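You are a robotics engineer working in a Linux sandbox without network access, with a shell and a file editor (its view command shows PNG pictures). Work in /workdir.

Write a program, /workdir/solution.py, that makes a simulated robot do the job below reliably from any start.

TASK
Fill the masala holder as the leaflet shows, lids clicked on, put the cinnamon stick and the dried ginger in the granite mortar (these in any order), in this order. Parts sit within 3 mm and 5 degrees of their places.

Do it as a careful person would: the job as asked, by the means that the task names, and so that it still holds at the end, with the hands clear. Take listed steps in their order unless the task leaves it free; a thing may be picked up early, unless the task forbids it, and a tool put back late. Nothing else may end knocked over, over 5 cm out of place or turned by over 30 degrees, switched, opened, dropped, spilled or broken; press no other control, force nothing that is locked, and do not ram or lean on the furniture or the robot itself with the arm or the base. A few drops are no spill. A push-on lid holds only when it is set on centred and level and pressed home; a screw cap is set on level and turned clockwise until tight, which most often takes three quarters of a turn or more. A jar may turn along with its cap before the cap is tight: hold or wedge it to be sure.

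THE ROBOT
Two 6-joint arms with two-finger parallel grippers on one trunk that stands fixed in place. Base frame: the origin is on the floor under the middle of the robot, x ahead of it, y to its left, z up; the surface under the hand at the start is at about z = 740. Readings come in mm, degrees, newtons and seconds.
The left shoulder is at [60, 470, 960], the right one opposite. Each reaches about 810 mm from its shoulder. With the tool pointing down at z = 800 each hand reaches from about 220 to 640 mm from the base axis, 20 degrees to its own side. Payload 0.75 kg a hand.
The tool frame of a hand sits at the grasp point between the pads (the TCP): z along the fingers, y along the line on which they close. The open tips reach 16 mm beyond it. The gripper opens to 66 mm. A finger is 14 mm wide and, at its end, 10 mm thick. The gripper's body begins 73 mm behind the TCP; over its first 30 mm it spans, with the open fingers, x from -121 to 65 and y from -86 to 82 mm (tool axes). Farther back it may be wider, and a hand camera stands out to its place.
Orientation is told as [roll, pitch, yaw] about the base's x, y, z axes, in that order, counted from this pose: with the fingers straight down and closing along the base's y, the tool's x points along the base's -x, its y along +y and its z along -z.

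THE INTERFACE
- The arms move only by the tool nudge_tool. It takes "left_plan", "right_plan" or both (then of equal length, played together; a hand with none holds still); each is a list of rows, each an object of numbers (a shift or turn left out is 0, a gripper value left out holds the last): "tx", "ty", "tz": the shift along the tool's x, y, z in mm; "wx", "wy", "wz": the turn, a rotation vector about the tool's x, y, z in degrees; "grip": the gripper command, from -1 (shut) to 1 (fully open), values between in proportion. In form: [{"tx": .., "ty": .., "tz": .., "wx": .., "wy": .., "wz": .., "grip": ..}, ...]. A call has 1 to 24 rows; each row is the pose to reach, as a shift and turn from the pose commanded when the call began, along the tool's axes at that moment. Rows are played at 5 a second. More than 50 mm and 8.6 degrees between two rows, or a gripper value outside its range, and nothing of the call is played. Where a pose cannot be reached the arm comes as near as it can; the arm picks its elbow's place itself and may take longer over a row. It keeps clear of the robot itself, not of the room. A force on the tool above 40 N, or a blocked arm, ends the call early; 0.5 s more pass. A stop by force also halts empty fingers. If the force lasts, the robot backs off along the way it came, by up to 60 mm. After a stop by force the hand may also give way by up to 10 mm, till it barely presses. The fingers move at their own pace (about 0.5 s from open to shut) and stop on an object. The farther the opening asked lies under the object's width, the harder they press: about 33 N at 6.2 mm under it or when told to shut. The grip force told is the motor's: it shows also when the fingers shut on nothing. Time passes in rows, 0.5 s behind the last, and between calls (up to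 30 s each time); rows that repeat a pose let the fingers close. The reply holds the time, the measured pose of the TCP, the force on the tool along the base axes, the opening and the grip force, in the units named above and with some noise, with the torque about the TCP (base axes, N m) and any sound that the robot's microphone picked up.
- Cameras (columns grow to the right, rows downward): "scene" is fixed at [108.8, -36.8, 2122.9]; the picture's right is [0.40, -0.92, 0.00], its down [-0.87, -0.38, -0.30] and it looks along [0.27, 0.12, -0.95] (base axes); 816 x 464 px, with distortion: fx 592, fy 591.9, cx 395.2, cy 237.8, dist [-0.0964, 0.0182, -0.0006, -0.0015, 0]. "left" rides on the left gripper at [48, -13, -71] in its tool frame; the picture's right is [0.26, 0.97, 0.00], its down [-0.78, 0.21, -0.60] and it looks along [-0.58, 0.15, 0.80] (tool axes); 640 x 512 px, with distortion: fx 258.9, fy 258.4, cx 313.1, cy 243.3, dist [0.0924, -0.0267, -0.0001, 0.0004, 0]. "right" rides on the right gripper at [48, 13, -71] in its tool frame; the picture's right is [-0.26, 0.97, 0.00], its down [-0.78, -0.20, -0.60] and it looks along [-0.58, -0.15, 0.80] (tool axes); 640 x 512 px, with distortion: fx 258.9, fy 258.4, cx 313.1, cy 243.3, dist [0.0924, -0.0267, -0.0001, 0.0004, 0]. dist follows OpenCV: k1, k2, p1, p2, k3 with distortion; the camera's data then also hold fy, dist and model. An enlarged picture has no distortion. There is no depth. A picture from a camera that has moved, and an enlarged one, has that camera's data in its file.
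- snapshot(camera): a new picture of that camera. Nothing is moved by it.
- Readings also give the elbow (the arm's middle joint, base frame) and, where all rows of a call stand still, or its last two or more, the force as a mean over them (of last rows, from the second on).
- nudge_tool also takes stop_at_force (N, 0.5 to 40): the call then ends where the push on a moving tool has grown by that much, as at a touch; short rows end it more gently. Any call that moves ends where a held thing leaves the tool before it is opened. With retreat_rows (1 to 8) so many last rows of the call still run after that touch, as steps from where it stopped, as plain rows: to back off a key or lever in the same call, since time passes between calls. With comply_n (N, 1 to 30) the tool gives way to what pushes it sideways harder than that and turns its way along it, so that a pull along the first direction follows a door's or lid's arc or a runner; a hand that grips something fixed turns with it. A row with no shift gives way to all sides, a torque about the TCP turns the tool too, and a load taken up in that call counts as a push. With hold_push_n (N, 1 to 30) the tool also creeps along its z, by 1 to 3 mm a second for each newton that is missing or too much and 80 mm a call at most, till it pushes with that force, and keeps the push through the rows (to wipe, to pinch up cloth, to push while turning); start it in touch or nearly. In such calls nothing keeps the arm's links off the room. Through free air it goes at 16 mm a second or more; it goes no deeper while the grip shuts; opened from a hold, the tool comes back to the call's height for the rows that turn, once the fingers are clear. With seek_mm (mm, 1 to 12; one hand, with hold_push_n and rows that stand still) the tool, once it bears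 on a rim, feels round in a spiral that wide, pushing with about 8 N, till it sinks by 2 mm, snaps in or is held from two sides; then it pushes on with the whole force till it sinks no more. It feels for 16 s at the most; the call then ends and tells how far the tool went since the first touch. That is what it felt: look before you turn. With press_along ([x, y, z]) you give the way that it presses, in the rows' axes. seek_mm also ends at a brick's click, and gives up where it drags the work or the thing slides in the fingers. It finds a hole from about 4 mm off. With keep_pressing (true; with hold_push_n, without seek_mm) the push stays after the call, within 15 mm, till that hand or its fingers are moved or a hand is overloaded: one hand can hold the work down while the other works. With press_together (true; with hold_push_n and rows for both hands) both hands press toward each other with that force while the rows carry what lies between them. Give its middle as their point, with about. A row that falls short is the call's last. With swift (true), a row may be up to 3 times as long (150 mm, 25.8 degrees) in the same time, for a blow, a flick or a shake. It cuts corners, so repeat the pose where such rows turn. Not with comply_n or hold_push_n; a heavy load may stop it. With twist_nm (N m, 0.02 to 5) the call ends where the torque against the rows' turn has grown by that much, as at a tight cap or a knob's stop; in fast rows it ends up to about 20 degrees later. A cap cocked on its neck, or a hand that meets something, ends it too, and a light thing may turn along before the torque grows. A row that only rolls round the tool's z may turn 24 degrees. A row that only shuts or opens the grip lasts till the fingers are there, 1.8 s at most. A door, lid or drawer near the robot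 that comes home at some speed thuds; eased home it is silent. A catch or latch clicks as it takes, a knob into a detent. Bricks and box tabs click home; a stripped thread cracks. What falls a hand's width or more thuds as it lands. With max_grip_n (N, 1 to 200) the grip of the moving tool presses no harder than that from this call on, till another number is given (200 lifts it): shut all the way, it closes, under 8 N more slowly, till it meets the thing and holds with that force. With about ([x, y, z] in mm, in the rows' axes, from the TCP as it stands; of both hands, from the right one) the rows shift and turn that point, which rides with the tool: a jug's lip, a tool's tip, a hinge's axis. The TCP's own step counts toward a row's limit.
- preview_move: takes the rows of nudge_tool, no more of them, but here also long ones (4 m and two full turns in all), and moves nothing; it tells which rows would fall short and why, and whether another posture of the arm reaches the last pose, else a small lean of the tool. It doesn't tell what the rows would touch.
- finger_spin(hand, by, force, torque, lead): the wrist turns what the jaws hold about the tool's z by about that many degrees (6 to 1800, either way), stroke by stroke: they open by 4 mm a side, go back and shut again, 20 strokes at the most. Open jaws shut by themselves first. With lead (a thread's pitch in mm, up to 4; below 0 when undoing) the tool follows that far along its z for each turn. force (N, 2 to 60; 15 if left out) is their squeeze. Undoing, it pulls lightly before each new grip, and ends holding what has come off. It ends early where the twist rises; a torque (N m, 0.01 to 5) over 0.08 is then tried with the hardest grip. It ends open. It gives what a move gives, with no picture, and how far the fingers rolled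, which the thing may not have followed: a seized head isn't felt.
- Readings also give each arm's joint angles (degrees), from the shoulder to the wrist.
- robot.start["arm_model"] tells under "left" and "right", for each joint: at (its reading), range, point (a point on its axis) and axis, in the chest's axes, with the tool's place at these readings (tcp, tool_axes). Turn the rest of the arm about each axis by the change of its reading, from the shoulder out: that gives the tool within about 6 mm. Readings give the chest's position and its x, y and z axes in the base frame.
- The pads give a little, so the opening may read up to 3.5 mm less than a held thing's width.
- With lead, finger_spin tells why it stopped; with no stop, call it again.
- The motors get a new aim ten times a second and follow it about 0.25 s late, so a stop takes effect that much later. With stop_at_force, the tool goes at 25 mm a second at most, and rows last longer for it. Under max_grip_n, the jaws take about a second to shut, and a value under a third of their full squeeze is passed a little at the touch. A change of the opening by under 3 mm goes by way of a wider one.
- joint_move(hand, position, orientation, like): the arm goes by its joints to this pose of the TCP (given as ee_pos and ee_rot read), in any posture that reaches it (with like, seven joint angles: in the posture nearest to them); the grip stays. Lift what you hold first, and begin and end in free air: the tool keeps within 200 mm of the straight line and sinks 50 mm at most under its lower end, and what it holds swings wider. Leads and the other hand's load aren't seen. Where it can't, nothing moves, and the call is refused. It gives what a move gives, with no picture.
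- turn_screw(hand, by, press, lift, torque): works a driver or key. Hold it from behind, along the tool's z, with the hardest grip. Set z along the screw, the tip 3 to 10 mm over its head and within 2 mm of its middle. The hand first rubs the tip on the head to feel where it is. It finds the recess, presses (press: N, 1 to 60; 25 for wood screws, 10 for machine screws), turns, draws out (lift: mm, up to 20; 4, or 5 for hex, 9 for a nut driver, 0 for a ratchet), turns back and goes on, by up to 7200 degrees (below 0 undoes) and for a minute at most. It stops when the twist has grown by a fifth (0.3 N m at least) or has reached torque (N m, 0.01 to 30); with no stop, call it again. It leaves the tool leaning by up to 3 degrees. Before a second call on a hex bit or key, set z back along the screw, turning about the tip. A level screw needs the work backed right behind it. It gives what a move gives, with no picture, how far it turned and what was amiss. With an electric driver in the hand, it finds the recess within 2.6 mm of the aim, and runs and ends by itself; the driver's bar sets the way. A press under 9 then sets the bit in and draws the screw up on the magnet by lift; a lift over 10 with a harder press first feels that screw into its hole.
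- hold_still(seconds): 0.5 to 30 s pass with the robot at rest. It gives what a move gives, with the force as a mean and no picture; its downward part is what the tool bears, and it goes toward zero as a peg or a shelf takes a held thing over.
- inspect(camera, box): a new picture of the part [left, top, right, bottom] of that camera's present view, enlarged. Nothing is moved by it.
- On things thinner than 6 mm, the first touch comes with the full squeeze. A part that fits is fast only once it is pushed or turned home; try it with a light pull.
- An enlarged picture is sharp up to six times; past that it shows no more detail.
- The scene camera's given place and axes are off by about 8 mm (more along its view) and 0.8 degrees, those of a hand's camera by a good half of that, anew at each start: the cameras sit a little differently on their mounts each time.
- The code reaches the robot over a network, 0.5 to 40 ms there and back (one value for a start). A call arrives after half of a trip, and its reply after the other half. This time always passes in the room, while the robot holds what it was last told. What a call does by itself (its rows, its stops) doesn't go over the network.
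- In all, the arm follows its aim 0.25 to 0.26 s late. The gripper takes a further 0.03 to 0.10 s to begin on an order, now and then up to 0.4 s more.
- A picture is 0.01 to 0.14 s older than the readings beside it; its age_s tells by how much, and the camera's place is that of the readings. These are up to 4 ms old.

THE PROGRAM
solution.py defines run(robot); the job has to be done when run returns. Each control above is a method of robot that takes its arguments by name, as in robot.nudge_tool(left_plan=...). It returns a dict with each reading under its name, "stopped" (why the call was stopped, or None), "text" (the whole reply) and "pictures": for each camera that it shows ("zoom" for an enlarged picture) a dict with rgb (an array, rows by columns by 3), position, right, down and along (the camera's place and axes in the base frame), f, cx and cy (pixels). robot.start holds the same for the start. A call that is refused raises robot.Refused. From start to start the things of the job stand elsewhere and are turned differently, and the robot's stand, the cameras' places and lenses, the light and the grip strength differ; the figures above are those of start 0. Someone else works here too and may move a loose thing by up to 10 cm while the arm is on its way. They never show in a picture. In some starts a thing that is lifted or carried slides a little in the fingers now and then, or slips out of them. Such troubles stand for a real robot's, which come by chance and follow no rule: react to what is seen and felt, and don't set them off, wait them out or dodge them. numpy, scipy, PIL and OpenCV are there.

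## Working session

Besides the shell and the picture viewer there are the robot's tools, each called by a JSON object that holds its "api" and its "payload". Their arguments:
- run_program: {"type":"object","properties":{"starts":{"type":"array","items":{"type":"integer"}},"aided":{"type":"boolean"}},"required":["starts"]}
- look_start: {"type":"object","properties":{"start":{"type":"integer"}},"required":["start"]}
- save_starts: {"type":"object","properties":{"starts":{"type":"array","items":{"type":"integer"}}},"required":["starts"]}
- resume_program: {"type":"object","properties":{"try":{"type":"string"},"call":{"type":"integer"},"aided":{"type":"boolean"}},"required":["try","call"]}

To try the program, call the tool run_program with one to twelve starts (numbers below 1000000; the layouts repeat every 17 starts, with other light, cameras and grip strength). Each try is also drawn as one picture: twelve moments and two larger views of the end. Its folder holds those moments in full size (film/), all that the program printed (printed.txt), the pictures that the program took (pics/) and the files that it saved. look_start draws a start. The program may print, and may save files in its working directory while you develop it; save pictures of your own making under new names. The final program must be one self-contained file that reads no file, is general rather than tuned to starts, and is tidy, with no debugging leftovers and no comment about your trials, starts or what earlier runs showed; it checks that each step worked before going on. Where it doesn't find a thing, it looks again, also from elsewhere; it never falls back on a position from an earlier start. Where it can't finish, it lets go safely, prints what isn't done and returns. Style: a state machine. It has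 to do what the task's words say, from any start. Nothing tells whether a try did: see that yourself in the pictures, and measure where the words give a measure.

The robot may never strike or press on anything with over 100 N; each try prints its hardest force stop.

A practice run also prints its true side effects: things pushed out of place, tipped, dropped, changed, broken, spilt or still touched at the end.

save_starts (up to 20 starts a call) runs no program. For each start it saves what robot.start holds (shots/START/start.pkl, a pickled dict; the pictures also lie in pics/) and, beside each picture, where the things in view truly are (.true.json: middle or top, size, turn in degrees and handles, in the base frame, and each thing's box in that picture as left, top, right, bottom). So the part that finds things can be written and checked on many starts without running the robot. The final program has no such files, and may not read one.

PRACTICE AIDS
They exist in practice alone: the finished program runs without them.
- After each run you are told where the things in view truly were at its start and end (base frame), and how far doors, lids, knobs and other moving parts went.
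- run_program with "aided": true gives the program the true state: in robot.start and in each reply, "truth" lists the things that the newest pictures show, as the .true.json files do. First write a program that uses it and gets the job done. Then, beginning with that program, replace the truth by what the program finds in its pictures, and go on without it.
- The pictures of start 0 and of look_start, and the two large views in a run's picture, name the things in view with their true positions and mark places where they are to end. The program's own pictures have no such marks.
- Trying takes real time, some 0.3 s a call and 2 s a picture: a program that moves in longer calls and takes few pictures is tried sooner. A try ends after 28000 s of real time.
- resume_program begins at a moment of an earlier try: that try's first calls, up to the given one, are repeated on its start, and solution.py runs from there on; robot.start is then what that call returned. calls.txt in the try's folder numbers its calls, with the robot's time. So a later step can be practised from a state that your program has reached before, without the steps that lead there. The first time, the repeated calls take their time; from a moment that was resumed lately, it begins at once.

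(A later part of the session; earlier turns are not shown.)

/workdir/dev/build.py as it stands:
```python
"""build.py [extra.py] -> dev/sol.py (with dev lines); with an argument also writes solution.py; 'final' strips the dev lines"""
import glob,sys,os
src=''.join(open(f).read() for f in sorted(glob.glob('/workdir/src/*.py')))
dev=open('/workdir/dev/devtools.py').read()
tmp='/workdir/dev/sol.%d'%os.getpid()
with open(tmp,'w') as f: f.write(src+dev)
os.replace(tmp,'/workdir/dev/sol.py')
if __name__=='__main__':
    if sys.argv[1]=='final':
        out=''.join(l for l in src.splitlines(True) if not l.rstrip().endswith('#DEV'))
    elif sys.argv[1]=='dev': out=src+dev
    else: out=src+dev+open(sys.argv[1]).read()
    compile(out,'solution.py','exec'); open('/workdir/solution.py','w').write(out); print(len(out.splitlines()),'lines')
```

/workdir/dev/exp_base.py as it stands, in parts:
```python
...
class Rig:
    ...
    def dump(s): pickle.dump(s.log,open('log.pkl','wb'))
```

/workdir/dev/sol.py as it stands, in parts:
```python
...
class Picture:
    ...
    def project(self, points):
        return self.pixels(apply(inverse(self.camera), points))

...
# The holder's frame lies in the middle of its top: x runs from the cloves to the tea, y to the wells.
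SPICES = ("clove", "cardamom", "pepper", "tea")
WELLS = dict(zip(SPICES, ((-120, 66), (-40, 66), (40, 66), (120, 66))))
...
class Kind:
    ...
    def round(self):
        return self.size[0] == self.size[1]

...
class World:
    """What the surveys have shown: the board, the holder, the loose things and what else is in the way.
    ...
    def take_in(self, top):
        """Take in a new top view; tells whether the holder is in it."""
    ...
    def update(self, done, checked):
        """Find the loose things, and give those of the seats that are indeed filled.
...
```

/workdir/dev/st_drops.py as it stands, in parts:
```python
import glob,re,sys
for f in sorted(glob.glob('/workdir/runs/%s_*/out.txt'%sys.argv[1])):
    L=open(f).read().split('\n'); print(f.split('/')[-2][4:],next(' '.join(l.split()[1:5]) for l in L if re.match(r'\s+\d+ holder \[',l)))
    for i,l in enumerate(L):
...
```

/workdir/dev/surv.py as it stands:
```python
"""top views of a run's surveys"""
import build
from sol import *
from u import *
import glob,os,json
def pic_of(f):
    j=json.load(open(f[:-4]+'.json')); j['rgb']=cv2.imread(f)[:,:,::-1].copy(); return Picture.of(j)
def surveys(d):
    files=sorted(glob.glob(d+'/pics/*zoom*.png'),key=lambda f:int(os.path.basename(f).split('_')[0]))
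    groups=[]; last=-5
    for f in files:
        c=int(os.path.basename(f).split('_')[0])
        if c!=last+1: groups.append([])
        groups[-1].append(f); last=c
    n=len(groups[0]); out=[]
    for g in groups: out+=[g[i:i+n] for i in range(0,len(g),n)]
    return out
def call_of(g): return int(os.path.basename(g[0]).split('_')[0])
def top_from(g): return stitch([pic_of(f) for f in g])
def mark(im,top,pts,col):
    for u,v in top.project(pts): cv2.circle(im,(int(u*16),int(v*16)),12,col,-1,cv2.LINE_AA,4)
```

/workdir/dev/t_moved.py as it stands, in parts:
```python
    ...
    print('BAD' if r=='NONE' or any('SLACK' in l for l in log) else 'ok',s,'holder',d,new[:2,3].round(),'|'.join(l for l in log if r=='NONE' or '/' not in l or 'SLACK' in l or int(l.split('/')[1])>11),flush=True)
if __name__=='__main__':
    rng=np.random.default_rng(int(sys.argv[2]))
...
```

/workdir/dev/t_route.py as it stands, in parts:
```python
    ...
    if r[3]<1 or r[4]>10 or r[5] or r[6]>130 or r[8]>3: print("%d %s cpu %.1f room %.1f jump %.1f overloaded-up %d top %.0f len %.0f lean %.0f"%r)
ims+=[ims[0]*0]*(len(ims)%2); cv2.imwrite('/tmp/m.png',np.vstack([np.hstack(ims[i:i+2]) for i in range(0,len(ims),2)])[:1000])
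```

```bash
cd /workdir && cat > dev/crops.py <<'EOF'
"""crops.py run:time:x:y ... -> crops of the first survey after that sim time"""
from surv import *
import sys,re
def survey_at(d,t):
    calls={}
    for l in open(d+'/calls.txt'):
        m=re.match(r'\s*(\d+)\D+?([\d.]+) ?s',l)
        if m: calls[int(m.group(1))]=float(m.group(2))
    times=[float(l.split()[0]) for l in open(d+'/out.txt') if re.match(r'\s*[\d.]+ survey',l)]
    return top_from(surveys(d)[next(i for i,x in enumerate(times) if x>=t)])
if __name__=='__main__':
    ims=[]
    for a in sys.argv[1:]:
        run,t,x,y=a.split(':'); d=glob.glob('/workdir/runs/%s_start%s'%tuple(run.split('_')))[0]; top=survey_at(d,float(t))
        c=top.project(np.array([float(x),float(y),766])).astype(int)
        im=np.pad(top.rgb,((150,150),(150,150),(0,0)))[c[1]+20:c[1]+280,c[0]:c[0]+300].copy(); cv2.putText(im,a,(3,14),0,.45,(0,0,255),1); ims.append(im)
    ims+=[ims[0]*0]*(-len(ims)%4)
    cv2.imwrite('/tmp/m.png',np.vstack([np.hstack(ims[i:i+4]) for i in range(0,len(ims),4)])[:,:,::-1])
EOF
./py dev/crops.py 030_1004:479:330:30 030_1004:800:372:211 030_1013:1300:624:205 030_1013:645:520:200 030_1016:425:587:190 030_1003:422:567:215 030_1011:173:589:0 030_1018:324:340:120 030_1011:432:330:70 030_1013:267:568:123 030_1018:227:613:110 030_1016:800:587:190; grep -A45 "DROP tea" runs/030_start1004/out.txt | grep -v "^ *[0-9]* holder \[" | cut -c1-150 | head -60
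```

```text
    DROP tea 37 of 46 [339.55   7.82 791.74]
SETBACK Stopped('INJECTED drop') 
 479.7 recover
 483.1 survey
 487.1 choose_until
    tea left to None tilt -30 effort 6.2 
 487.1 approach
    found [0.91 0.57 1.11] lean 0.1 (0.0) yaw -0.1 support 0.53 0.36 76
 501.9 grasp
    found [0.19 0.12 0.59] lean 0.1 (0.1) yaw -0.3 support 0.52 0.35 75
    at [-1.    0.59  0.4 ] dz -0.9 q2 65.5 q5 93.9
    width 42.4 32.9
 507.5 carry
 524.3 aim
    in hand [-0.33 -0.89 -2.75 -0.22 -2.77  0.99] support 0.74 91 width 42.4
 524.3 set_down
    down [ 1.55  0.08 12.9 ] [-6.4, 8.1, 28.6]
 527.9 release
 531.7 survey
 539.3 choose_until
 539.3 search
    left 
    right tea!(369,214,746/0)
 564.5 choose_until
    tea left to None tilt -30 effort 4.9 
 564.5 approach
    found [-5.37  4.05  0.48] lean 0.0 (0.0) yaw 4.0 support 0.29 0.20 41
    found [ 3.5  -1.09 -0.07] lean 0.0 (0.0) yaw -4.0 support 0.25 0.18 36
SETBACK Setback('the tea tin is not where it was') 
 584.1 recover
 587.2 survey
 594.0 choose_until
SETBACK Setback('no way is seen to get the tea tin in its well') 
 594.0 recover
 594.0 survey
 594.0 choose_until
 594.0 search
    left 
    right 
 625.7 choose_until
SETBACK Setback('no way is seen to get the tea tin in its well') 
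 625.7 recover
```

View /tmp/m.png

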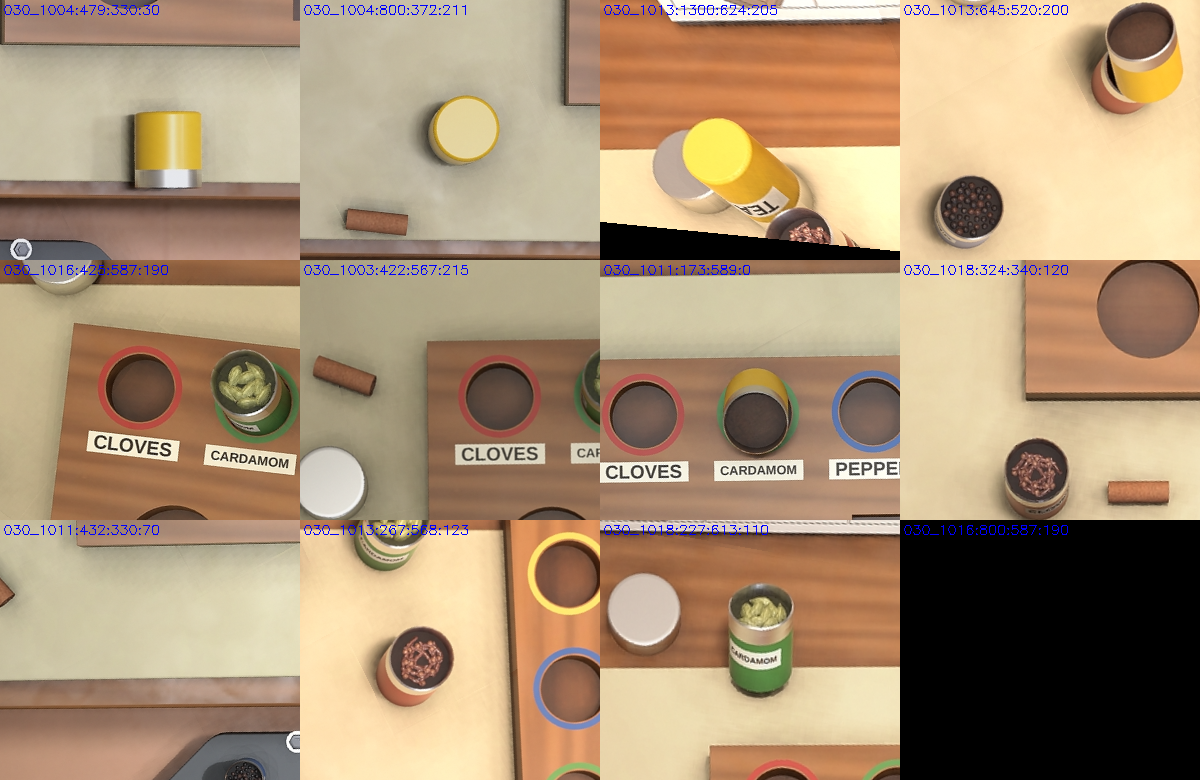

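```bash
cd /workdir && sed -i "s|return top_from(surveys(d)\[next|S=surveys(d); return top_from([g for g in S if len(g)==len(S[0]) and pic_of(g[0]).camera[2,3]>1400][next|" dev/crops.py && ./py dev/crops.py 030_1016:425:587:190 030_1003:422:567:215 030_1013:645:520:200 030_1013:267:568:123 030_1013:1300:624:205 030_1018:227:613:110 030_1013:520:600:160 030_1013:900:560:200; grep -A70 "DROP clo" runs/030_start1016/out.txt | grep -E "SETB|left|right|found|clo\(" | sed 's/lid([^)]*)//g' | cut -c1-150 | head -12;  grep -A400 "DROP clo" runs/030_start1016/out.txt | grep -E "clo!?\(| to |found|check" | sed 's/lid([^)]*)//g' | cut -c1-150 | head; echo; grep -A120 "DROP clo" runs/030_start1003/out.txt | grep -E "SETB| to |found|clo!?\(|width|down" | sed 's/lid([^)]*)//g' | cut -c1-120 | head -32
```

```text
SETBACK Stopped('INJECTED drop') 
    left 
    right 
SETBACK Setback('no way is seen to get the clove tin in its well') 
    left 
    right 
SETBACK Setback('no way is seen to get the clove tin in its well') 
    left 
    right 
SETBACK Setback('no way is seen to get the clove tin in its well') 
    left 
    right 
SETBACK Setback('no way is seen to get the clove tin in its well') 
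SETBACK Setback('no way is seen to get the clove tin in its well') 
SETBACK Setback('no way is seen to get the clove tin in its well') 
SETBACK Setback('no way is seen to get the clove tin in its well') 
SETBACK Setback('no way is seen to get the clove tin in its well') 
SETBACK Setback('no way is seen to get the clove tin in its well') 
SETBACK Setback('no way is seen to get the clove tin in its well') 
    401 holder [508.19  80.7 ] -96.6 mor(458,-230,746/0) clo!(570,191,765/4)     pes(566,-209,746/0) sco(360,-205,746/0) cin(334,69,746/0) gin(324,199
    clove left to None tilt 35 effort 6.3 
    found [12.08 -2.39 -2.36] lean 1.2 (3.5) yaw -1.6 support 0.54 0.45 80

SETBACK Stopped('INJECTED drop') 
    167 holder [494.95  70.12] -89.5 mor(451,-239,746/0) clo!(567,215,768/5)     pes(570,-212,746/0) sco(319,-155,746/0)
    clove left to None tilt -30 effort 5.4 
    found [ 3.63 -1.73  8.21] lean 10.1 (4.7) yaw -0.0 support 0.59 0.52 88
    found [1.66 2.32 4.07] lean 16.3 (10.1) yaw 1.8 support 0.28 0.07 42
    found [ 1.14 -2.8   6.82] lean 14.0 (10.1) yaw -0.5 support 0.54 0.49 82
    width 0.0 20.2
SETBACK Setback('the clove tin is not between the fingers') 
    183 holder [494.95  70.13] -89.5 mor(451,-239,746/0) clo!(567,215,768/5)     pes(570,-212,746/0) sco(319,-155,746/0)
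    clove left to None tilt 48 effort 5.8 
    found [-2.42 -1.77  1.19] lean 10.3 (4.7) yaw 3.8 support 0.42 0.31 62
    found [-7.92  4.21  7.05] lean 8.1 (4.7) yaw 2.8 support 0.42 0.27 53
SETBACK Setback('the clove tin is not where it was') 
    198 holder [494.95  70.12] -89.5 mor(451,-239,746/0) clo!(538,191,767/3)     pes(570,-212,746/0) sco(319,-155,746/0)
    clove left to None tilt 0 effort 8.7 
    found [-1.86 -3.9  11.18] lean 6.1 (2.7) yaw 4.4 support 0.44 0.29 62
    found [-0.59 -0.19 -2.09] lean 2.7 (6.1) yaw -3.2 support 0.34 0.27 51
    found [-0.99 -1.12  1.34] lean 9.4 (6.1) yaw 0.2 support 0.53 0.38 79
    width 0.2 18.5
SETBACK Setback('the clove tin is not between the fingers') 
    214 holder [494.99  70.1 ] -89.5 mor(451,-239,746/0) clo!(581,194,766/1)     pes(570,-212,746/0) sco(319,-155,746/0)
    clove left to None tilt 8 effort 9.0 
    found [ 1.38 -3.7  -4.08] lean 3.9 (1.3) yaw -1.8 support 0.51 0.38 77
    found [-0.23 -0.46  0.65] lean 4.5 (3.9) yaw 0.2 support 0.49 0.39 74
    width 42.5 24.4
    in hand [17.21 -0.24  1.21 -0.03  3.84 -0.07] support 0.91 134 width 42.5
    in hand [-0.1   0.24 -0.07 -0.04  0.54 -0.37] support 0.91 134 width 42.5
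 598.5 set_down
    down [-2.04  1.08  0.39] [-0.1, -0.1, 3.7]
    231 holder [494.98  70.09] -89.5 mor(451,-239,746/0) clo!(329,-0,746/0)     pes(570,-212,746/0) sco(319,-155,746/0) 
    clove right to None tilt -30 effort 5.5 
    found [ 2.71 -0.1  -1.19] lean 0.0 (0.0) yaw 0.1 support 0.75 0.74 109
```

View /tmp/m.png

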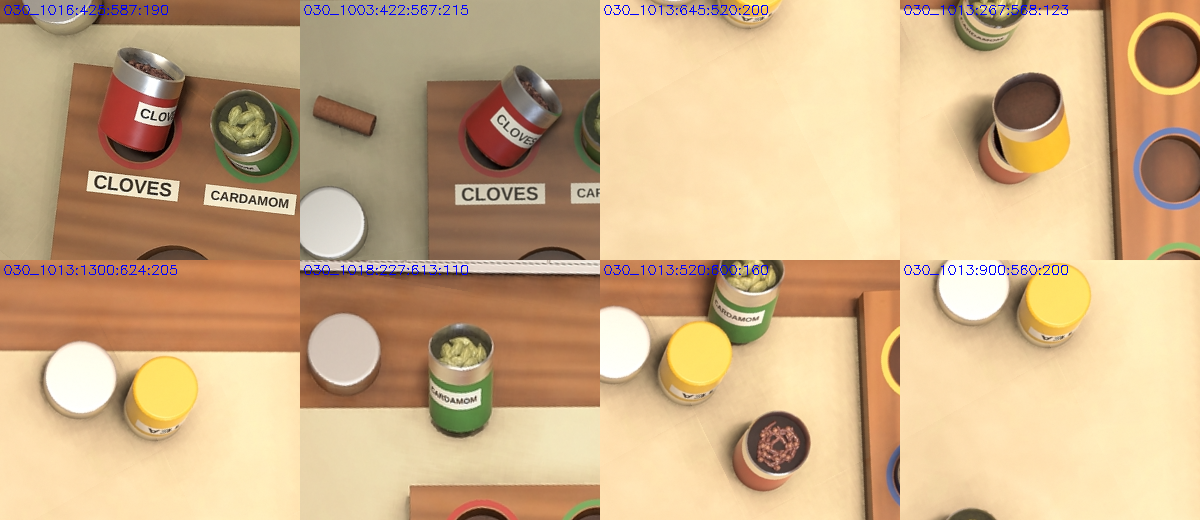

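```bash
cd /workdir && cat > dev/mk_tumbled.py <<'EOF'
from crops import *
import pickle
cases=[('029_1005',220,'tea'),('029_1016',157,'tea'),('030_1004',479,'tea'),('030_1016',425,'clove'),('030_1003',422,'clove'),('030_1011',173,'tea'),('030_1018',227,'cardamom'),('030_1013',267,'tea'),('030_1013',645,'cardamom'),('030_1013',1300,'tea'),('030_1011',432,'pepper')]
for f in sorted(glob.glob('/workdir/runs/0[23]*/out.txt')):
    d=os.path.dirname(f); run=d.split('/')[-1].replace('start','')
    if run<'025': continue
    t=0; seen=set()
    for l in open(f):
        m=re.match(r'\s*([\d.]+) survey',l)
        if m: t=float(m.group(1))
        if re.match(r'\s+\d+ holder \[',l):
            for n,x,y in re.findall(r'(\w+)!\((-?\d+),(-?\d+)',l):
                key=(n,round(int(x)/12),round(int(y)/12)); name=next(s for s in SPICES if s.startswith(n))
                if key not in seen and not any(c[0]==run and abs(c[1]-t)<8 for c in cases) and run!='029_1005': cases.append((run,t,name))
                seen.add(key)
out=[]
for run,t,name in cases:
    d=glob.glob('/workdir/runs/%s_start%s'%tuple(run.split('_')))[0]
    w=World(); w.take_in(top_from(surveys(d)[0])); w.update([],set())
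    w.take_in(survey_at(d,t)); w.top.maps={}; w.top.__dict__.pop('smooth',None); out.append((run,t,name,w)); print(run,t,name,flush=True)
pickle.dump(out,open('/tmp/tumbled.pkl','wb'))
EOF
./py dev/mk_tumbled.py | tr '\n' ';'
```

```text
029_1005 220 tea;029_1016 157 tea;030_1004 479 tea;030_1016 425 clove;030_1003 422 clove;030_1011 173 tea;030_1018 227 cardamom;030_1013 267 tea;030_1013 645 cardamom;030_1013 1300 tea;030_1011 432 pepper;Traceback (most recent call last):
  File "/workdir/dev/mk_tumbled.py", line 20, in <module>
    w.take_in(survey_at(d,t)); w.top.maps={}; w.top.__dict__.pop('smooth',None); out.append((run,t,name,w)); print(run,t,name,flush=True)
              ~~~~~~~~~^^^^^
  File "/workdir/dev/crops.py", line 10, in survey_at
    S=surveys(d); return top_from([g for g in S if len(g)==len(S[0]) and pic_of(g[0]).camera[2,3]>1400][next(i for i,x in enumerate(times) if x>=t)])
                                  ~~~~~~~~~~~~~~~~~~~~~~~~~~~~~~~~~~~~~~~~~~~~~~~~~~~~~~~~~~~~~~~~~~~~~^^^^^^^^^^^^^^^^^^^^^^^^^^^^^^^^^^^^^^^^^^^^^
IndexError: list index out of range
```

```bash
cd /workdir; ls; wc -l src/*
```

```text
dev
log.pkl
out.txt
pics
py
runs
shots
solution.py
src
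start0
   109 src/00_geometry.py
   253 src/10_picture.py
   278 src/20_things.py
   356 src/30_survey.py
   310 src/40_arm.py
   109 src/45_sight.py
   508 src/50_plan.py
   525 src/60_job.py
  2448 total
```

```bash
cd /workdir; cat src/00_geometry.py src/10_picture.py
```

```text
"""Fill the masala holder as its leaflet shows, then put the cinnamon and the ginger in the mortar.

Before each move the things are found from above, in enlargements of the scene camera's picture.
The hands' cameras, calibrated on the holder, then guide the grasp and the setting down and check
the result. A state machine (class Job, at the end) takes each next step from what has been seen.

Lengths are in mm, angles in radians unless a name says otherwise, and poses are 4x4 matrices.
"""
import collections
import contextlib
import copy
import functools
import itertools
import re
from dataclasses import dataclass, replace

import cv2
import numpy as np
from scipy import ndimage
from scipy.spatial.transform import Rotation

cv2.setNumThreads(1)

# ---------------------------------------------------------------- geometry

DEG = np.pi / 180
UP = np.array([0.0, 0.0, 1.0])


def pose(position=(0, 0, 0), rotation=None):
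    matrix = np.eye(4)
    matrix[:3, 3] = position
    if rotation is not None:
        matrix[:3, :3] = rotation
    return matrix


def turn(vector):
    return cv2.Rodrigues(np.asarray(vector, float))[0]


def rot_z(angle):
    c, s = np.cos(angle), np.sin(angle)
    return np.array([[c, -s, 0], [s, c, 0], [0, 0, 1]])


def rot_y(angle):
    c, s = np.cos(angle), np.sin(angle)
    return np.array([[c, 0, s], [0, 1, 0], [-s, 0, c]])


def flat(x, y, z, yaw=0.0):
    return pose((x, y, z), rot_z(yaw))


def inverse(matrix):
    back = matrix[:3, :3].T
    return pose(-back @ matrix[:3, 3], back)


def apply(matrix, points):
    return np.asarray(points, float) @ matrix[:3, :3].T + matrix[:3, 3]


def shifted(matrix, shift):
    moved = np.array(matrix, float)
    moved[..., :3, 3] += shift
    return moved


def step(six):
    """The pose made of a shift and a rotation vector."""
    return pose(six[:3], turn(six[3:]))


def as_step(matrix):
    return np.r_[matrix[:3, 3], Rotation.from_matrix(matrix[:3, :3]).as_rotvec()]


def between(first, second, part):
    swing = as_step(inverse(first) @ second)[3:]
    return pose(first[:3, 3] + part * (second[:3, 3] - first[:3, 3]), first[:3, :3] @ turn(part * swing))


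def unit(vector):
    return vector / np.sqrt((vector * vector).sum(-1, keepdims=True) + 1e-24)


def wrap(angle):
    return (angle + np.pi) % (2 * np.pi) - np.pi


def yaw_of(matrix):
    return np.arctan2(matrix[1, 0], matrix[0, 0])


def lean_of(matrix):
    return np.arccos(np.clip(matrix[2, 2], -1, 1))


def apart(first, second):
    """The level distance between two poses."""
    return float(np.linalg.norm(first[:2, 3] - second[:2, 3]))


def spread(shift, tilt_deg):
    """Six standard deviations from those of a shift and of a turn."""
    return np.r_[np.broadcast_to(shift, 3), np.broadcast_to(tilt_deg, 3) * DEG]


# ---------------------------------------------------------------- pictures and outline fitting

BINS = 12
ANY_WEIGHTS = np.array([0.35, 1, 1], np.float32)


class Picture:
    """A picture with its lens, its camera's pose and maps of its edges."""

    def __init__(self, rgb, focal, centre, camera, distortion=None):
        self.rgb, self.camera = rgb, camera
        self.focal, self.centre = np.asarray(focal, float), np.asarray(centre, float)
        self.distortion = np.zeros(5) if distortion is None else np.asarray(distortion, float)
        self.maps = {}

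    @classmethod
    def of(cls, data):
        left, _, right = np.linalg.svd(np.stack([data["right"], data["down"], data["along"]], 1))
        return cls(data["rgb"], (data["f"], data.get("fy") or data["f"]), (data["cx"], data["cy"]),
                   pose(data["position"], left @ right), data.get("dist"))

    def smooth(self):
        return cv2.GaussianBlur(self.rgb.astype(np.float32), (0, 0), 0.7)

    def halved(self):
        rgb = cv2.resize(self.rgb, None, fx=0.5, fy=0.5, interpolation=cv2.INTER_AREA)
        return Picture(rgb, self.focal / 2, self.centre / 2 - 0.25, self.camera, self.distortion)

    def pixels(self, points):
        """Project points that are given in the camera's frame."""
        depth = np.maximum(points[..., 2], 1e-3)
        x, y = points[..., 0] / depth, points[..., 1] / depth
        k1, k2, p1, p2, _ = self.distortion
        r2 = np.minimum(x * x + y * y, 2.8)
        gain = 1 + k1 * r2 + k2 * r2 * r2
        bent = [x * gain + 2 * p1 * x * y + p2 * (r2 + 2 * x * x), y * gain + p1 * (r2 + 2 * y * y) + 2 * p2 * x * y]
        return np.stack(bent, -1) * self.focal + self.centre

    def project(self, points):
        return self.pixels(apply(inverse(self.camera), points))

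    def ground(self, pixel, height):
        """The point at this height that an undistorted pixel shows."""
        ray = self.camera[:3, :3] @ np.r_[(np.asarray(pixel) - self.centre) / self.focal, 1]
        return self.camera[:3, 3] + ray * (height - self.camera[2, 3]) / ray[2]

    def from_plane(self, height):
        """The homography from places on a level plane to undistorted pixels."""
        lens = np.array([[self.focal[0], 0, self.centre[0]], [0, self.focal[1], self.centre[1]], [0, 0, 1]])
        return lens @ (inverse(self.camera) @ flat(0, 0, height))[:3, [0, 1, 3]]

    def inside(self, pixels, margin=4):
        return ((pixels > margin) & (pixels < np.array(self.rgb.shape[1::-1]) - 1 - margin)).all(-1)

    def sample(self, pixels):
        table = np.atleast_2d(pixels.reshape(-1, pixels.shape[-2], 2)).astype(np.float32)
        found = cv2.remap(self.smooth, table, None, cv2.INTER_LINEAR, borderMode=cv2.BORDER_REPLICATE)
        return found.reshape(*pixels.shape[:-1], 3)

    def edge_maps(self, shrink):
        """For each direction, how clearly an edge of that direction runs through each cell (0..255)."""
        if shrink not in self.maps:
            rows, columns = self.rgb.shape[0] // shrink, self.rgb.shape[1] // shrink
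            whole_cells = self.smooth[:rows * shrink, :columns * shrink]
            tones = tone(cv2.resize(whole_cells, (columns, rows), interpolation=cv2.INTER_AREA)) * ANY_WEIGHTS
            dx, dy = (cv2.Sobel(tones, cv2.CV_32F, *order, scale=0.25) for order in ((1, 0), (0, 1)))
            xx, yy, xy = (cv2.transform(a * b, np.ones((1, 3))) for a, b in ((dx, dx), (dy, dy), (dx, dy)))
            total = xx + yy + 1e-9
            strength = total / (total + 0.09 ** 2)
            maps = []
            for angle in np.arange(BINS) * 2 * np.pi / BINS:
                match = ((xx - yy) * np.float32(np.cos(angle)) + xy * np.float32(2 * np.sin(angle))) / total
                maps.append((255 * strength * np.clip(3 * match - 1.8, 0, 1)).astype(np.uint8))
            self.maps[shrink] = np.stack(maps)
        return self.maps[shrink]


def tone(rgb):
    """Log brightness and two log colour ratios: a change of light moves only the first."""
    red, green, blue = np.moveaxis(np.log(np.asarray(rgb, np.float32) + 12), -1, 0)
    return np.stack([(red + green + blue) / 3, 2 * (red - green), 2 * (green - blue)], -1)


@dataclass
class Outline:
    """Points on a thing's edges, the direction across each edge, and the change of tone along that."""
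    points: np.ndarray
    along: np.ndarray
    across: np.ndarray
    change: np.ndarray

    def __add__(self, other):
        return joined([self, other])

    def __getitem__(self, chosen):
        return Outline(*(part[chosen] for part in vars(self).values()))

    def moved(self, matrix):
        back = matrix[:3, :3].T
        return Outline(apply(matrix, self.points), self.along @ back, self.across @ back, self.change)


def joined(outlines):
    return Outline(*(np.concatenate(parts) for parts in zip(*(vars(outline).values() for outline in outlines))))


ANY_CHANGE, DARKER, GREYER = (0, 0, 0), (-1, 0, 0), (0, -0.45, -0.9)


def make_outline(points, along, across, change):
    return Outline(points, *(unit(np.asarray(part, float)) + 0 * points for part in (along, across, change)))


def circle(centre, radius, change=ANY_CHANGE, spacing=3.0):
    angles = np.linspace(0, 2 * np.pi, int(2 * np.pi * radius / spacing), endpoint=False)
    out = np.stack([np.cos(angles), np.sin(angles), 0 * angles], 1)
    return make_outline(np.asarray(centre) + radius * out, np.cross(UP, out), -out, change)


def line(first, last, across, change=ANY_CHANGE, spacing=3.0):
    first, last = np.asarray(first, float), np.asarray(last, float)
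    count = max(1, round(np.linalg.norm(last - first) / spacing))
    parts = (np.arange(count)[:, None] + 0.5) / count
    return make_outline(first + parts * (last - first), last - first, across, change)


def rectangle(centre, length, width, change=ANY_CHANGE, spacing=3.0, corner=1.0):
    sides = []
    for out, half, half_side in (((1, 0, 0), length / 2, width / 2), ((0, 1, 0), width / 2, length / 2)):
        for sign in (1, -1):
            middle, side = centre + sign * half * np.array(out), np.cross(UP, out) * (half_side - corner)
            sides.append(line(middle - side, middle + side, -sign * np.array(out), change, spacing))
    return joined(sides)


def draw(picture, outline):
    """Pixels and pixel normals of an outline that is given in the camera's frame."""
    pixels = picture.pixels(outline.points)
    tangent = picture.pixels(outline.points + 0.2 * outline.along) - pixels
    normals = unit(tangent[:, ::-1] * [-1, 1])
    inward = picture.pixels(outline.points + 0.2 * outline.across) - pixels
    return pixels, normals * np.where((normals * inward).sum(1) < 0, -1, 1)[:, None]


def direction_bins(normals):
    return np.round(np.arctan2(normals[:, 1], normals[:, 0]) / np.pi * BINS).astype(int) % BINS


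def edge_scores(picture, outline, shifts, shrink):
    """How well an outline (camera frame) lies on edges after each of these shifts (0..1)."""
    maps = picture.edge_maps(shrink)
    bins = direction_bins(draw(picture, outline)[1])
    cells = np.floor((picture.pixels(outline.points + shifts[:, None]) + 0.5) / shrink).astype(int)
    cells = np.clip(cells, 0, np.array(maps.shape[:0:-1]) - 1)
    return maps[bins, cells[..., 1], cells[..., 0]].mean(1) / 255


def nearest_edges(picture, pixels, normals, change, reach):
    """The offset along each normal to the best edge within reach, and that edge's contrast."""
    offsets = np.arange(-reach - 2, reach + 3.0)
    path = pixels[:, None] + offsets[None, :, None] * normals[:, None]
    aside = 1.4 * normals[:, None, ::-1] * [-1, 1]
    profile = picture.sample(np.stack([path - aside, path, path + aside])).mean(0)
    tones, brightness = tone(profile), profile.mean(-1) + 12
    tones[..., 0] = brightness / brightness.mean(1, keepdims=True)
    slope = tones[:, 2:] - tones[:, :-2]
    height = np.where(change.any(1)[:, None], (slope * change[:, None]).sum(-1),
                      np.linalg.norm(slope * ANY_WEIGHTS, axis=-1))
    middle = height[:, 1:-1]
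    contrast = np.maximum(middle, 0) * (middle >= height[:, 2:]) * (middle > height[:, :-2])
    contrast *= np.minimum(1, brightness[:, 2:-2] / 110)
    best = (contrast / (contrast + 0.15) * np.exp(-0.5 * (offsets[2:-2] / reach) ** 2)).argmax(1)
    rows = np.arange(len(best))
    before, top, after = (height[rows, best + k] for k in range(3))
    fine = np.clip(0.5 * (before - after) / (before - 2 * top + after - 1e-9), -0.5, 0.5)
    return best - reach + fine, contrast[rows, best]


@dataclass
class Fit:
    """Of an outline's visible points, count lie on an edge; support is their share, strength weighs it by contrast.

    weakest is the share among the edges of the direction that fits worst: a straight edge alone gives none.
    """
    pose: np.ndarray
    visible: int = 0
    count: int = 0
    support: float = 0.0
    strength: float = 0.0
    weakest: float = 0.0


def fit_outline(picture, outline_at, guess, frame, sigma, start=None, reaches=(6, 4, 3, 2, 2)):
    """Lay a thing's outline on the picture's edges.

    outline_at(pose) gives the visible outline in the world. The thing moves from the guess by a
    step along and about the frame's axes, which is expected to be as large as sigma.
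    """
    to_camera = inverse(picture.camera) @ frame
    from_frame = inverse(frame) @ guess
    six = np.zeros(6) if start is None else np.array(start, float)
    prior = np.diag(1 / np.asarray(sigma) ** 2)
    for index, reach in enumerate(reaches):
        if index % 3 == 0:
            local = outline_at(frame @ step(six) @ from_frame).moved(inverse(frame @ step(six)))
        seen = local.moved(to_camera @ step(six))
        visible = picture.inside(picture.pixels(seen.points)) & (seen.points[:, 2] > 15)
        if visible.sum() < 8:
            return Fit(guess)
        seen, drawn_at = seen[visible], six
        pixels, normals = draw(picture, seen)
        offsets, contrast = nearest_edges(picture, pixels, normals, seen.change, reach)
        clear = np.clip(contrast / 0.04 - 0.5, 0, 1)
        nudged = picture.pixels(seen.points + 0.01 * to_camera[:3, :3].T[:, None])
        by_shift = ((nudged - pixels) * normals).sum(-1).T / 0.01
        slopes = np.c_[by_shift, np.cross(local.points[visible] @ turn(six[3:]).T, by_shift)]
        for _ in range(4):
            miss = offsets - slopes @ (six - drawn_at)
            weights = clear / (1 + (miss / (0.4 * reach)) ** 2) ** 2
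            information = slopes.T @ (slopes * weights[:, None])
            six = six + np.linalg.solve(information + prior, slopes.T @ (weights * miss) - prior @ six)
    on_edge = clear * (np.abs(miss) < 1.2)
    shares = np.linalg.solve(normals.T @ normals + 1e-6 * np.eye(2), normals.T @ (normals * on_edge[:, None]))
    return Fit(frame @ step(six) @ from_frame, len(on_edge), int(on_edge.sum()), on_edge.mean(),
               (on_edge * contrast / (contrast + 0.15)).mean(), np.linalg.eigvals(shares).real.min())


def search_outline(picture, outline_at, guess, frame, sigma, ranges, shrink=2, tries=3):
    """Try a grid of steps (one range for each of the six), then fit from the best few of them."""
    shifts = np.array(list(itertools.product(*ranges[:3])), float)
    to_camera = inverse(picture.camera)
    from_frame = inverse(frame) @ guess
    steps, scores = [], []
    for swing in itertools.product(*ranges[3:]):
        outline = outline_at(frame @ pose(rotation=turn(swing)) @ from_frame).moved(to_camera)
        outline = outline[picture.inside(picture.pixels(outline.points))]
        if len(outline.points) >= 8:
            outline = outline[::1 + len(outline.points) // 110]
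            scores.append(edge_scores(picture, outline, shifts @ (to_camera @ frame)[:3, :3].T, shrink))
            steps.append(np.c_[shifts, np.tile(swing, (len(shifts), 1))])
    best = Fit(guess)
    if steps:
        steps = np.vstack(steps)
        scores = np.concatenate(scores) - 0.004 * ((steps / sigma) ** 2).sum(1)
        for _ in range(tries):
            start = steps[scores.argmax()]
            fit = fit_outline(picture, outline_at, guess, frame, sigma, start, (2 * shrink, shrink + 1, 3, 2, 2))
            best = max(best, fit, key=lambda each: each.strength)
            scores[np.linalg.norm((steps - start) / spread(3.5, 7), axis=1) < 1] = -1
    return best
```

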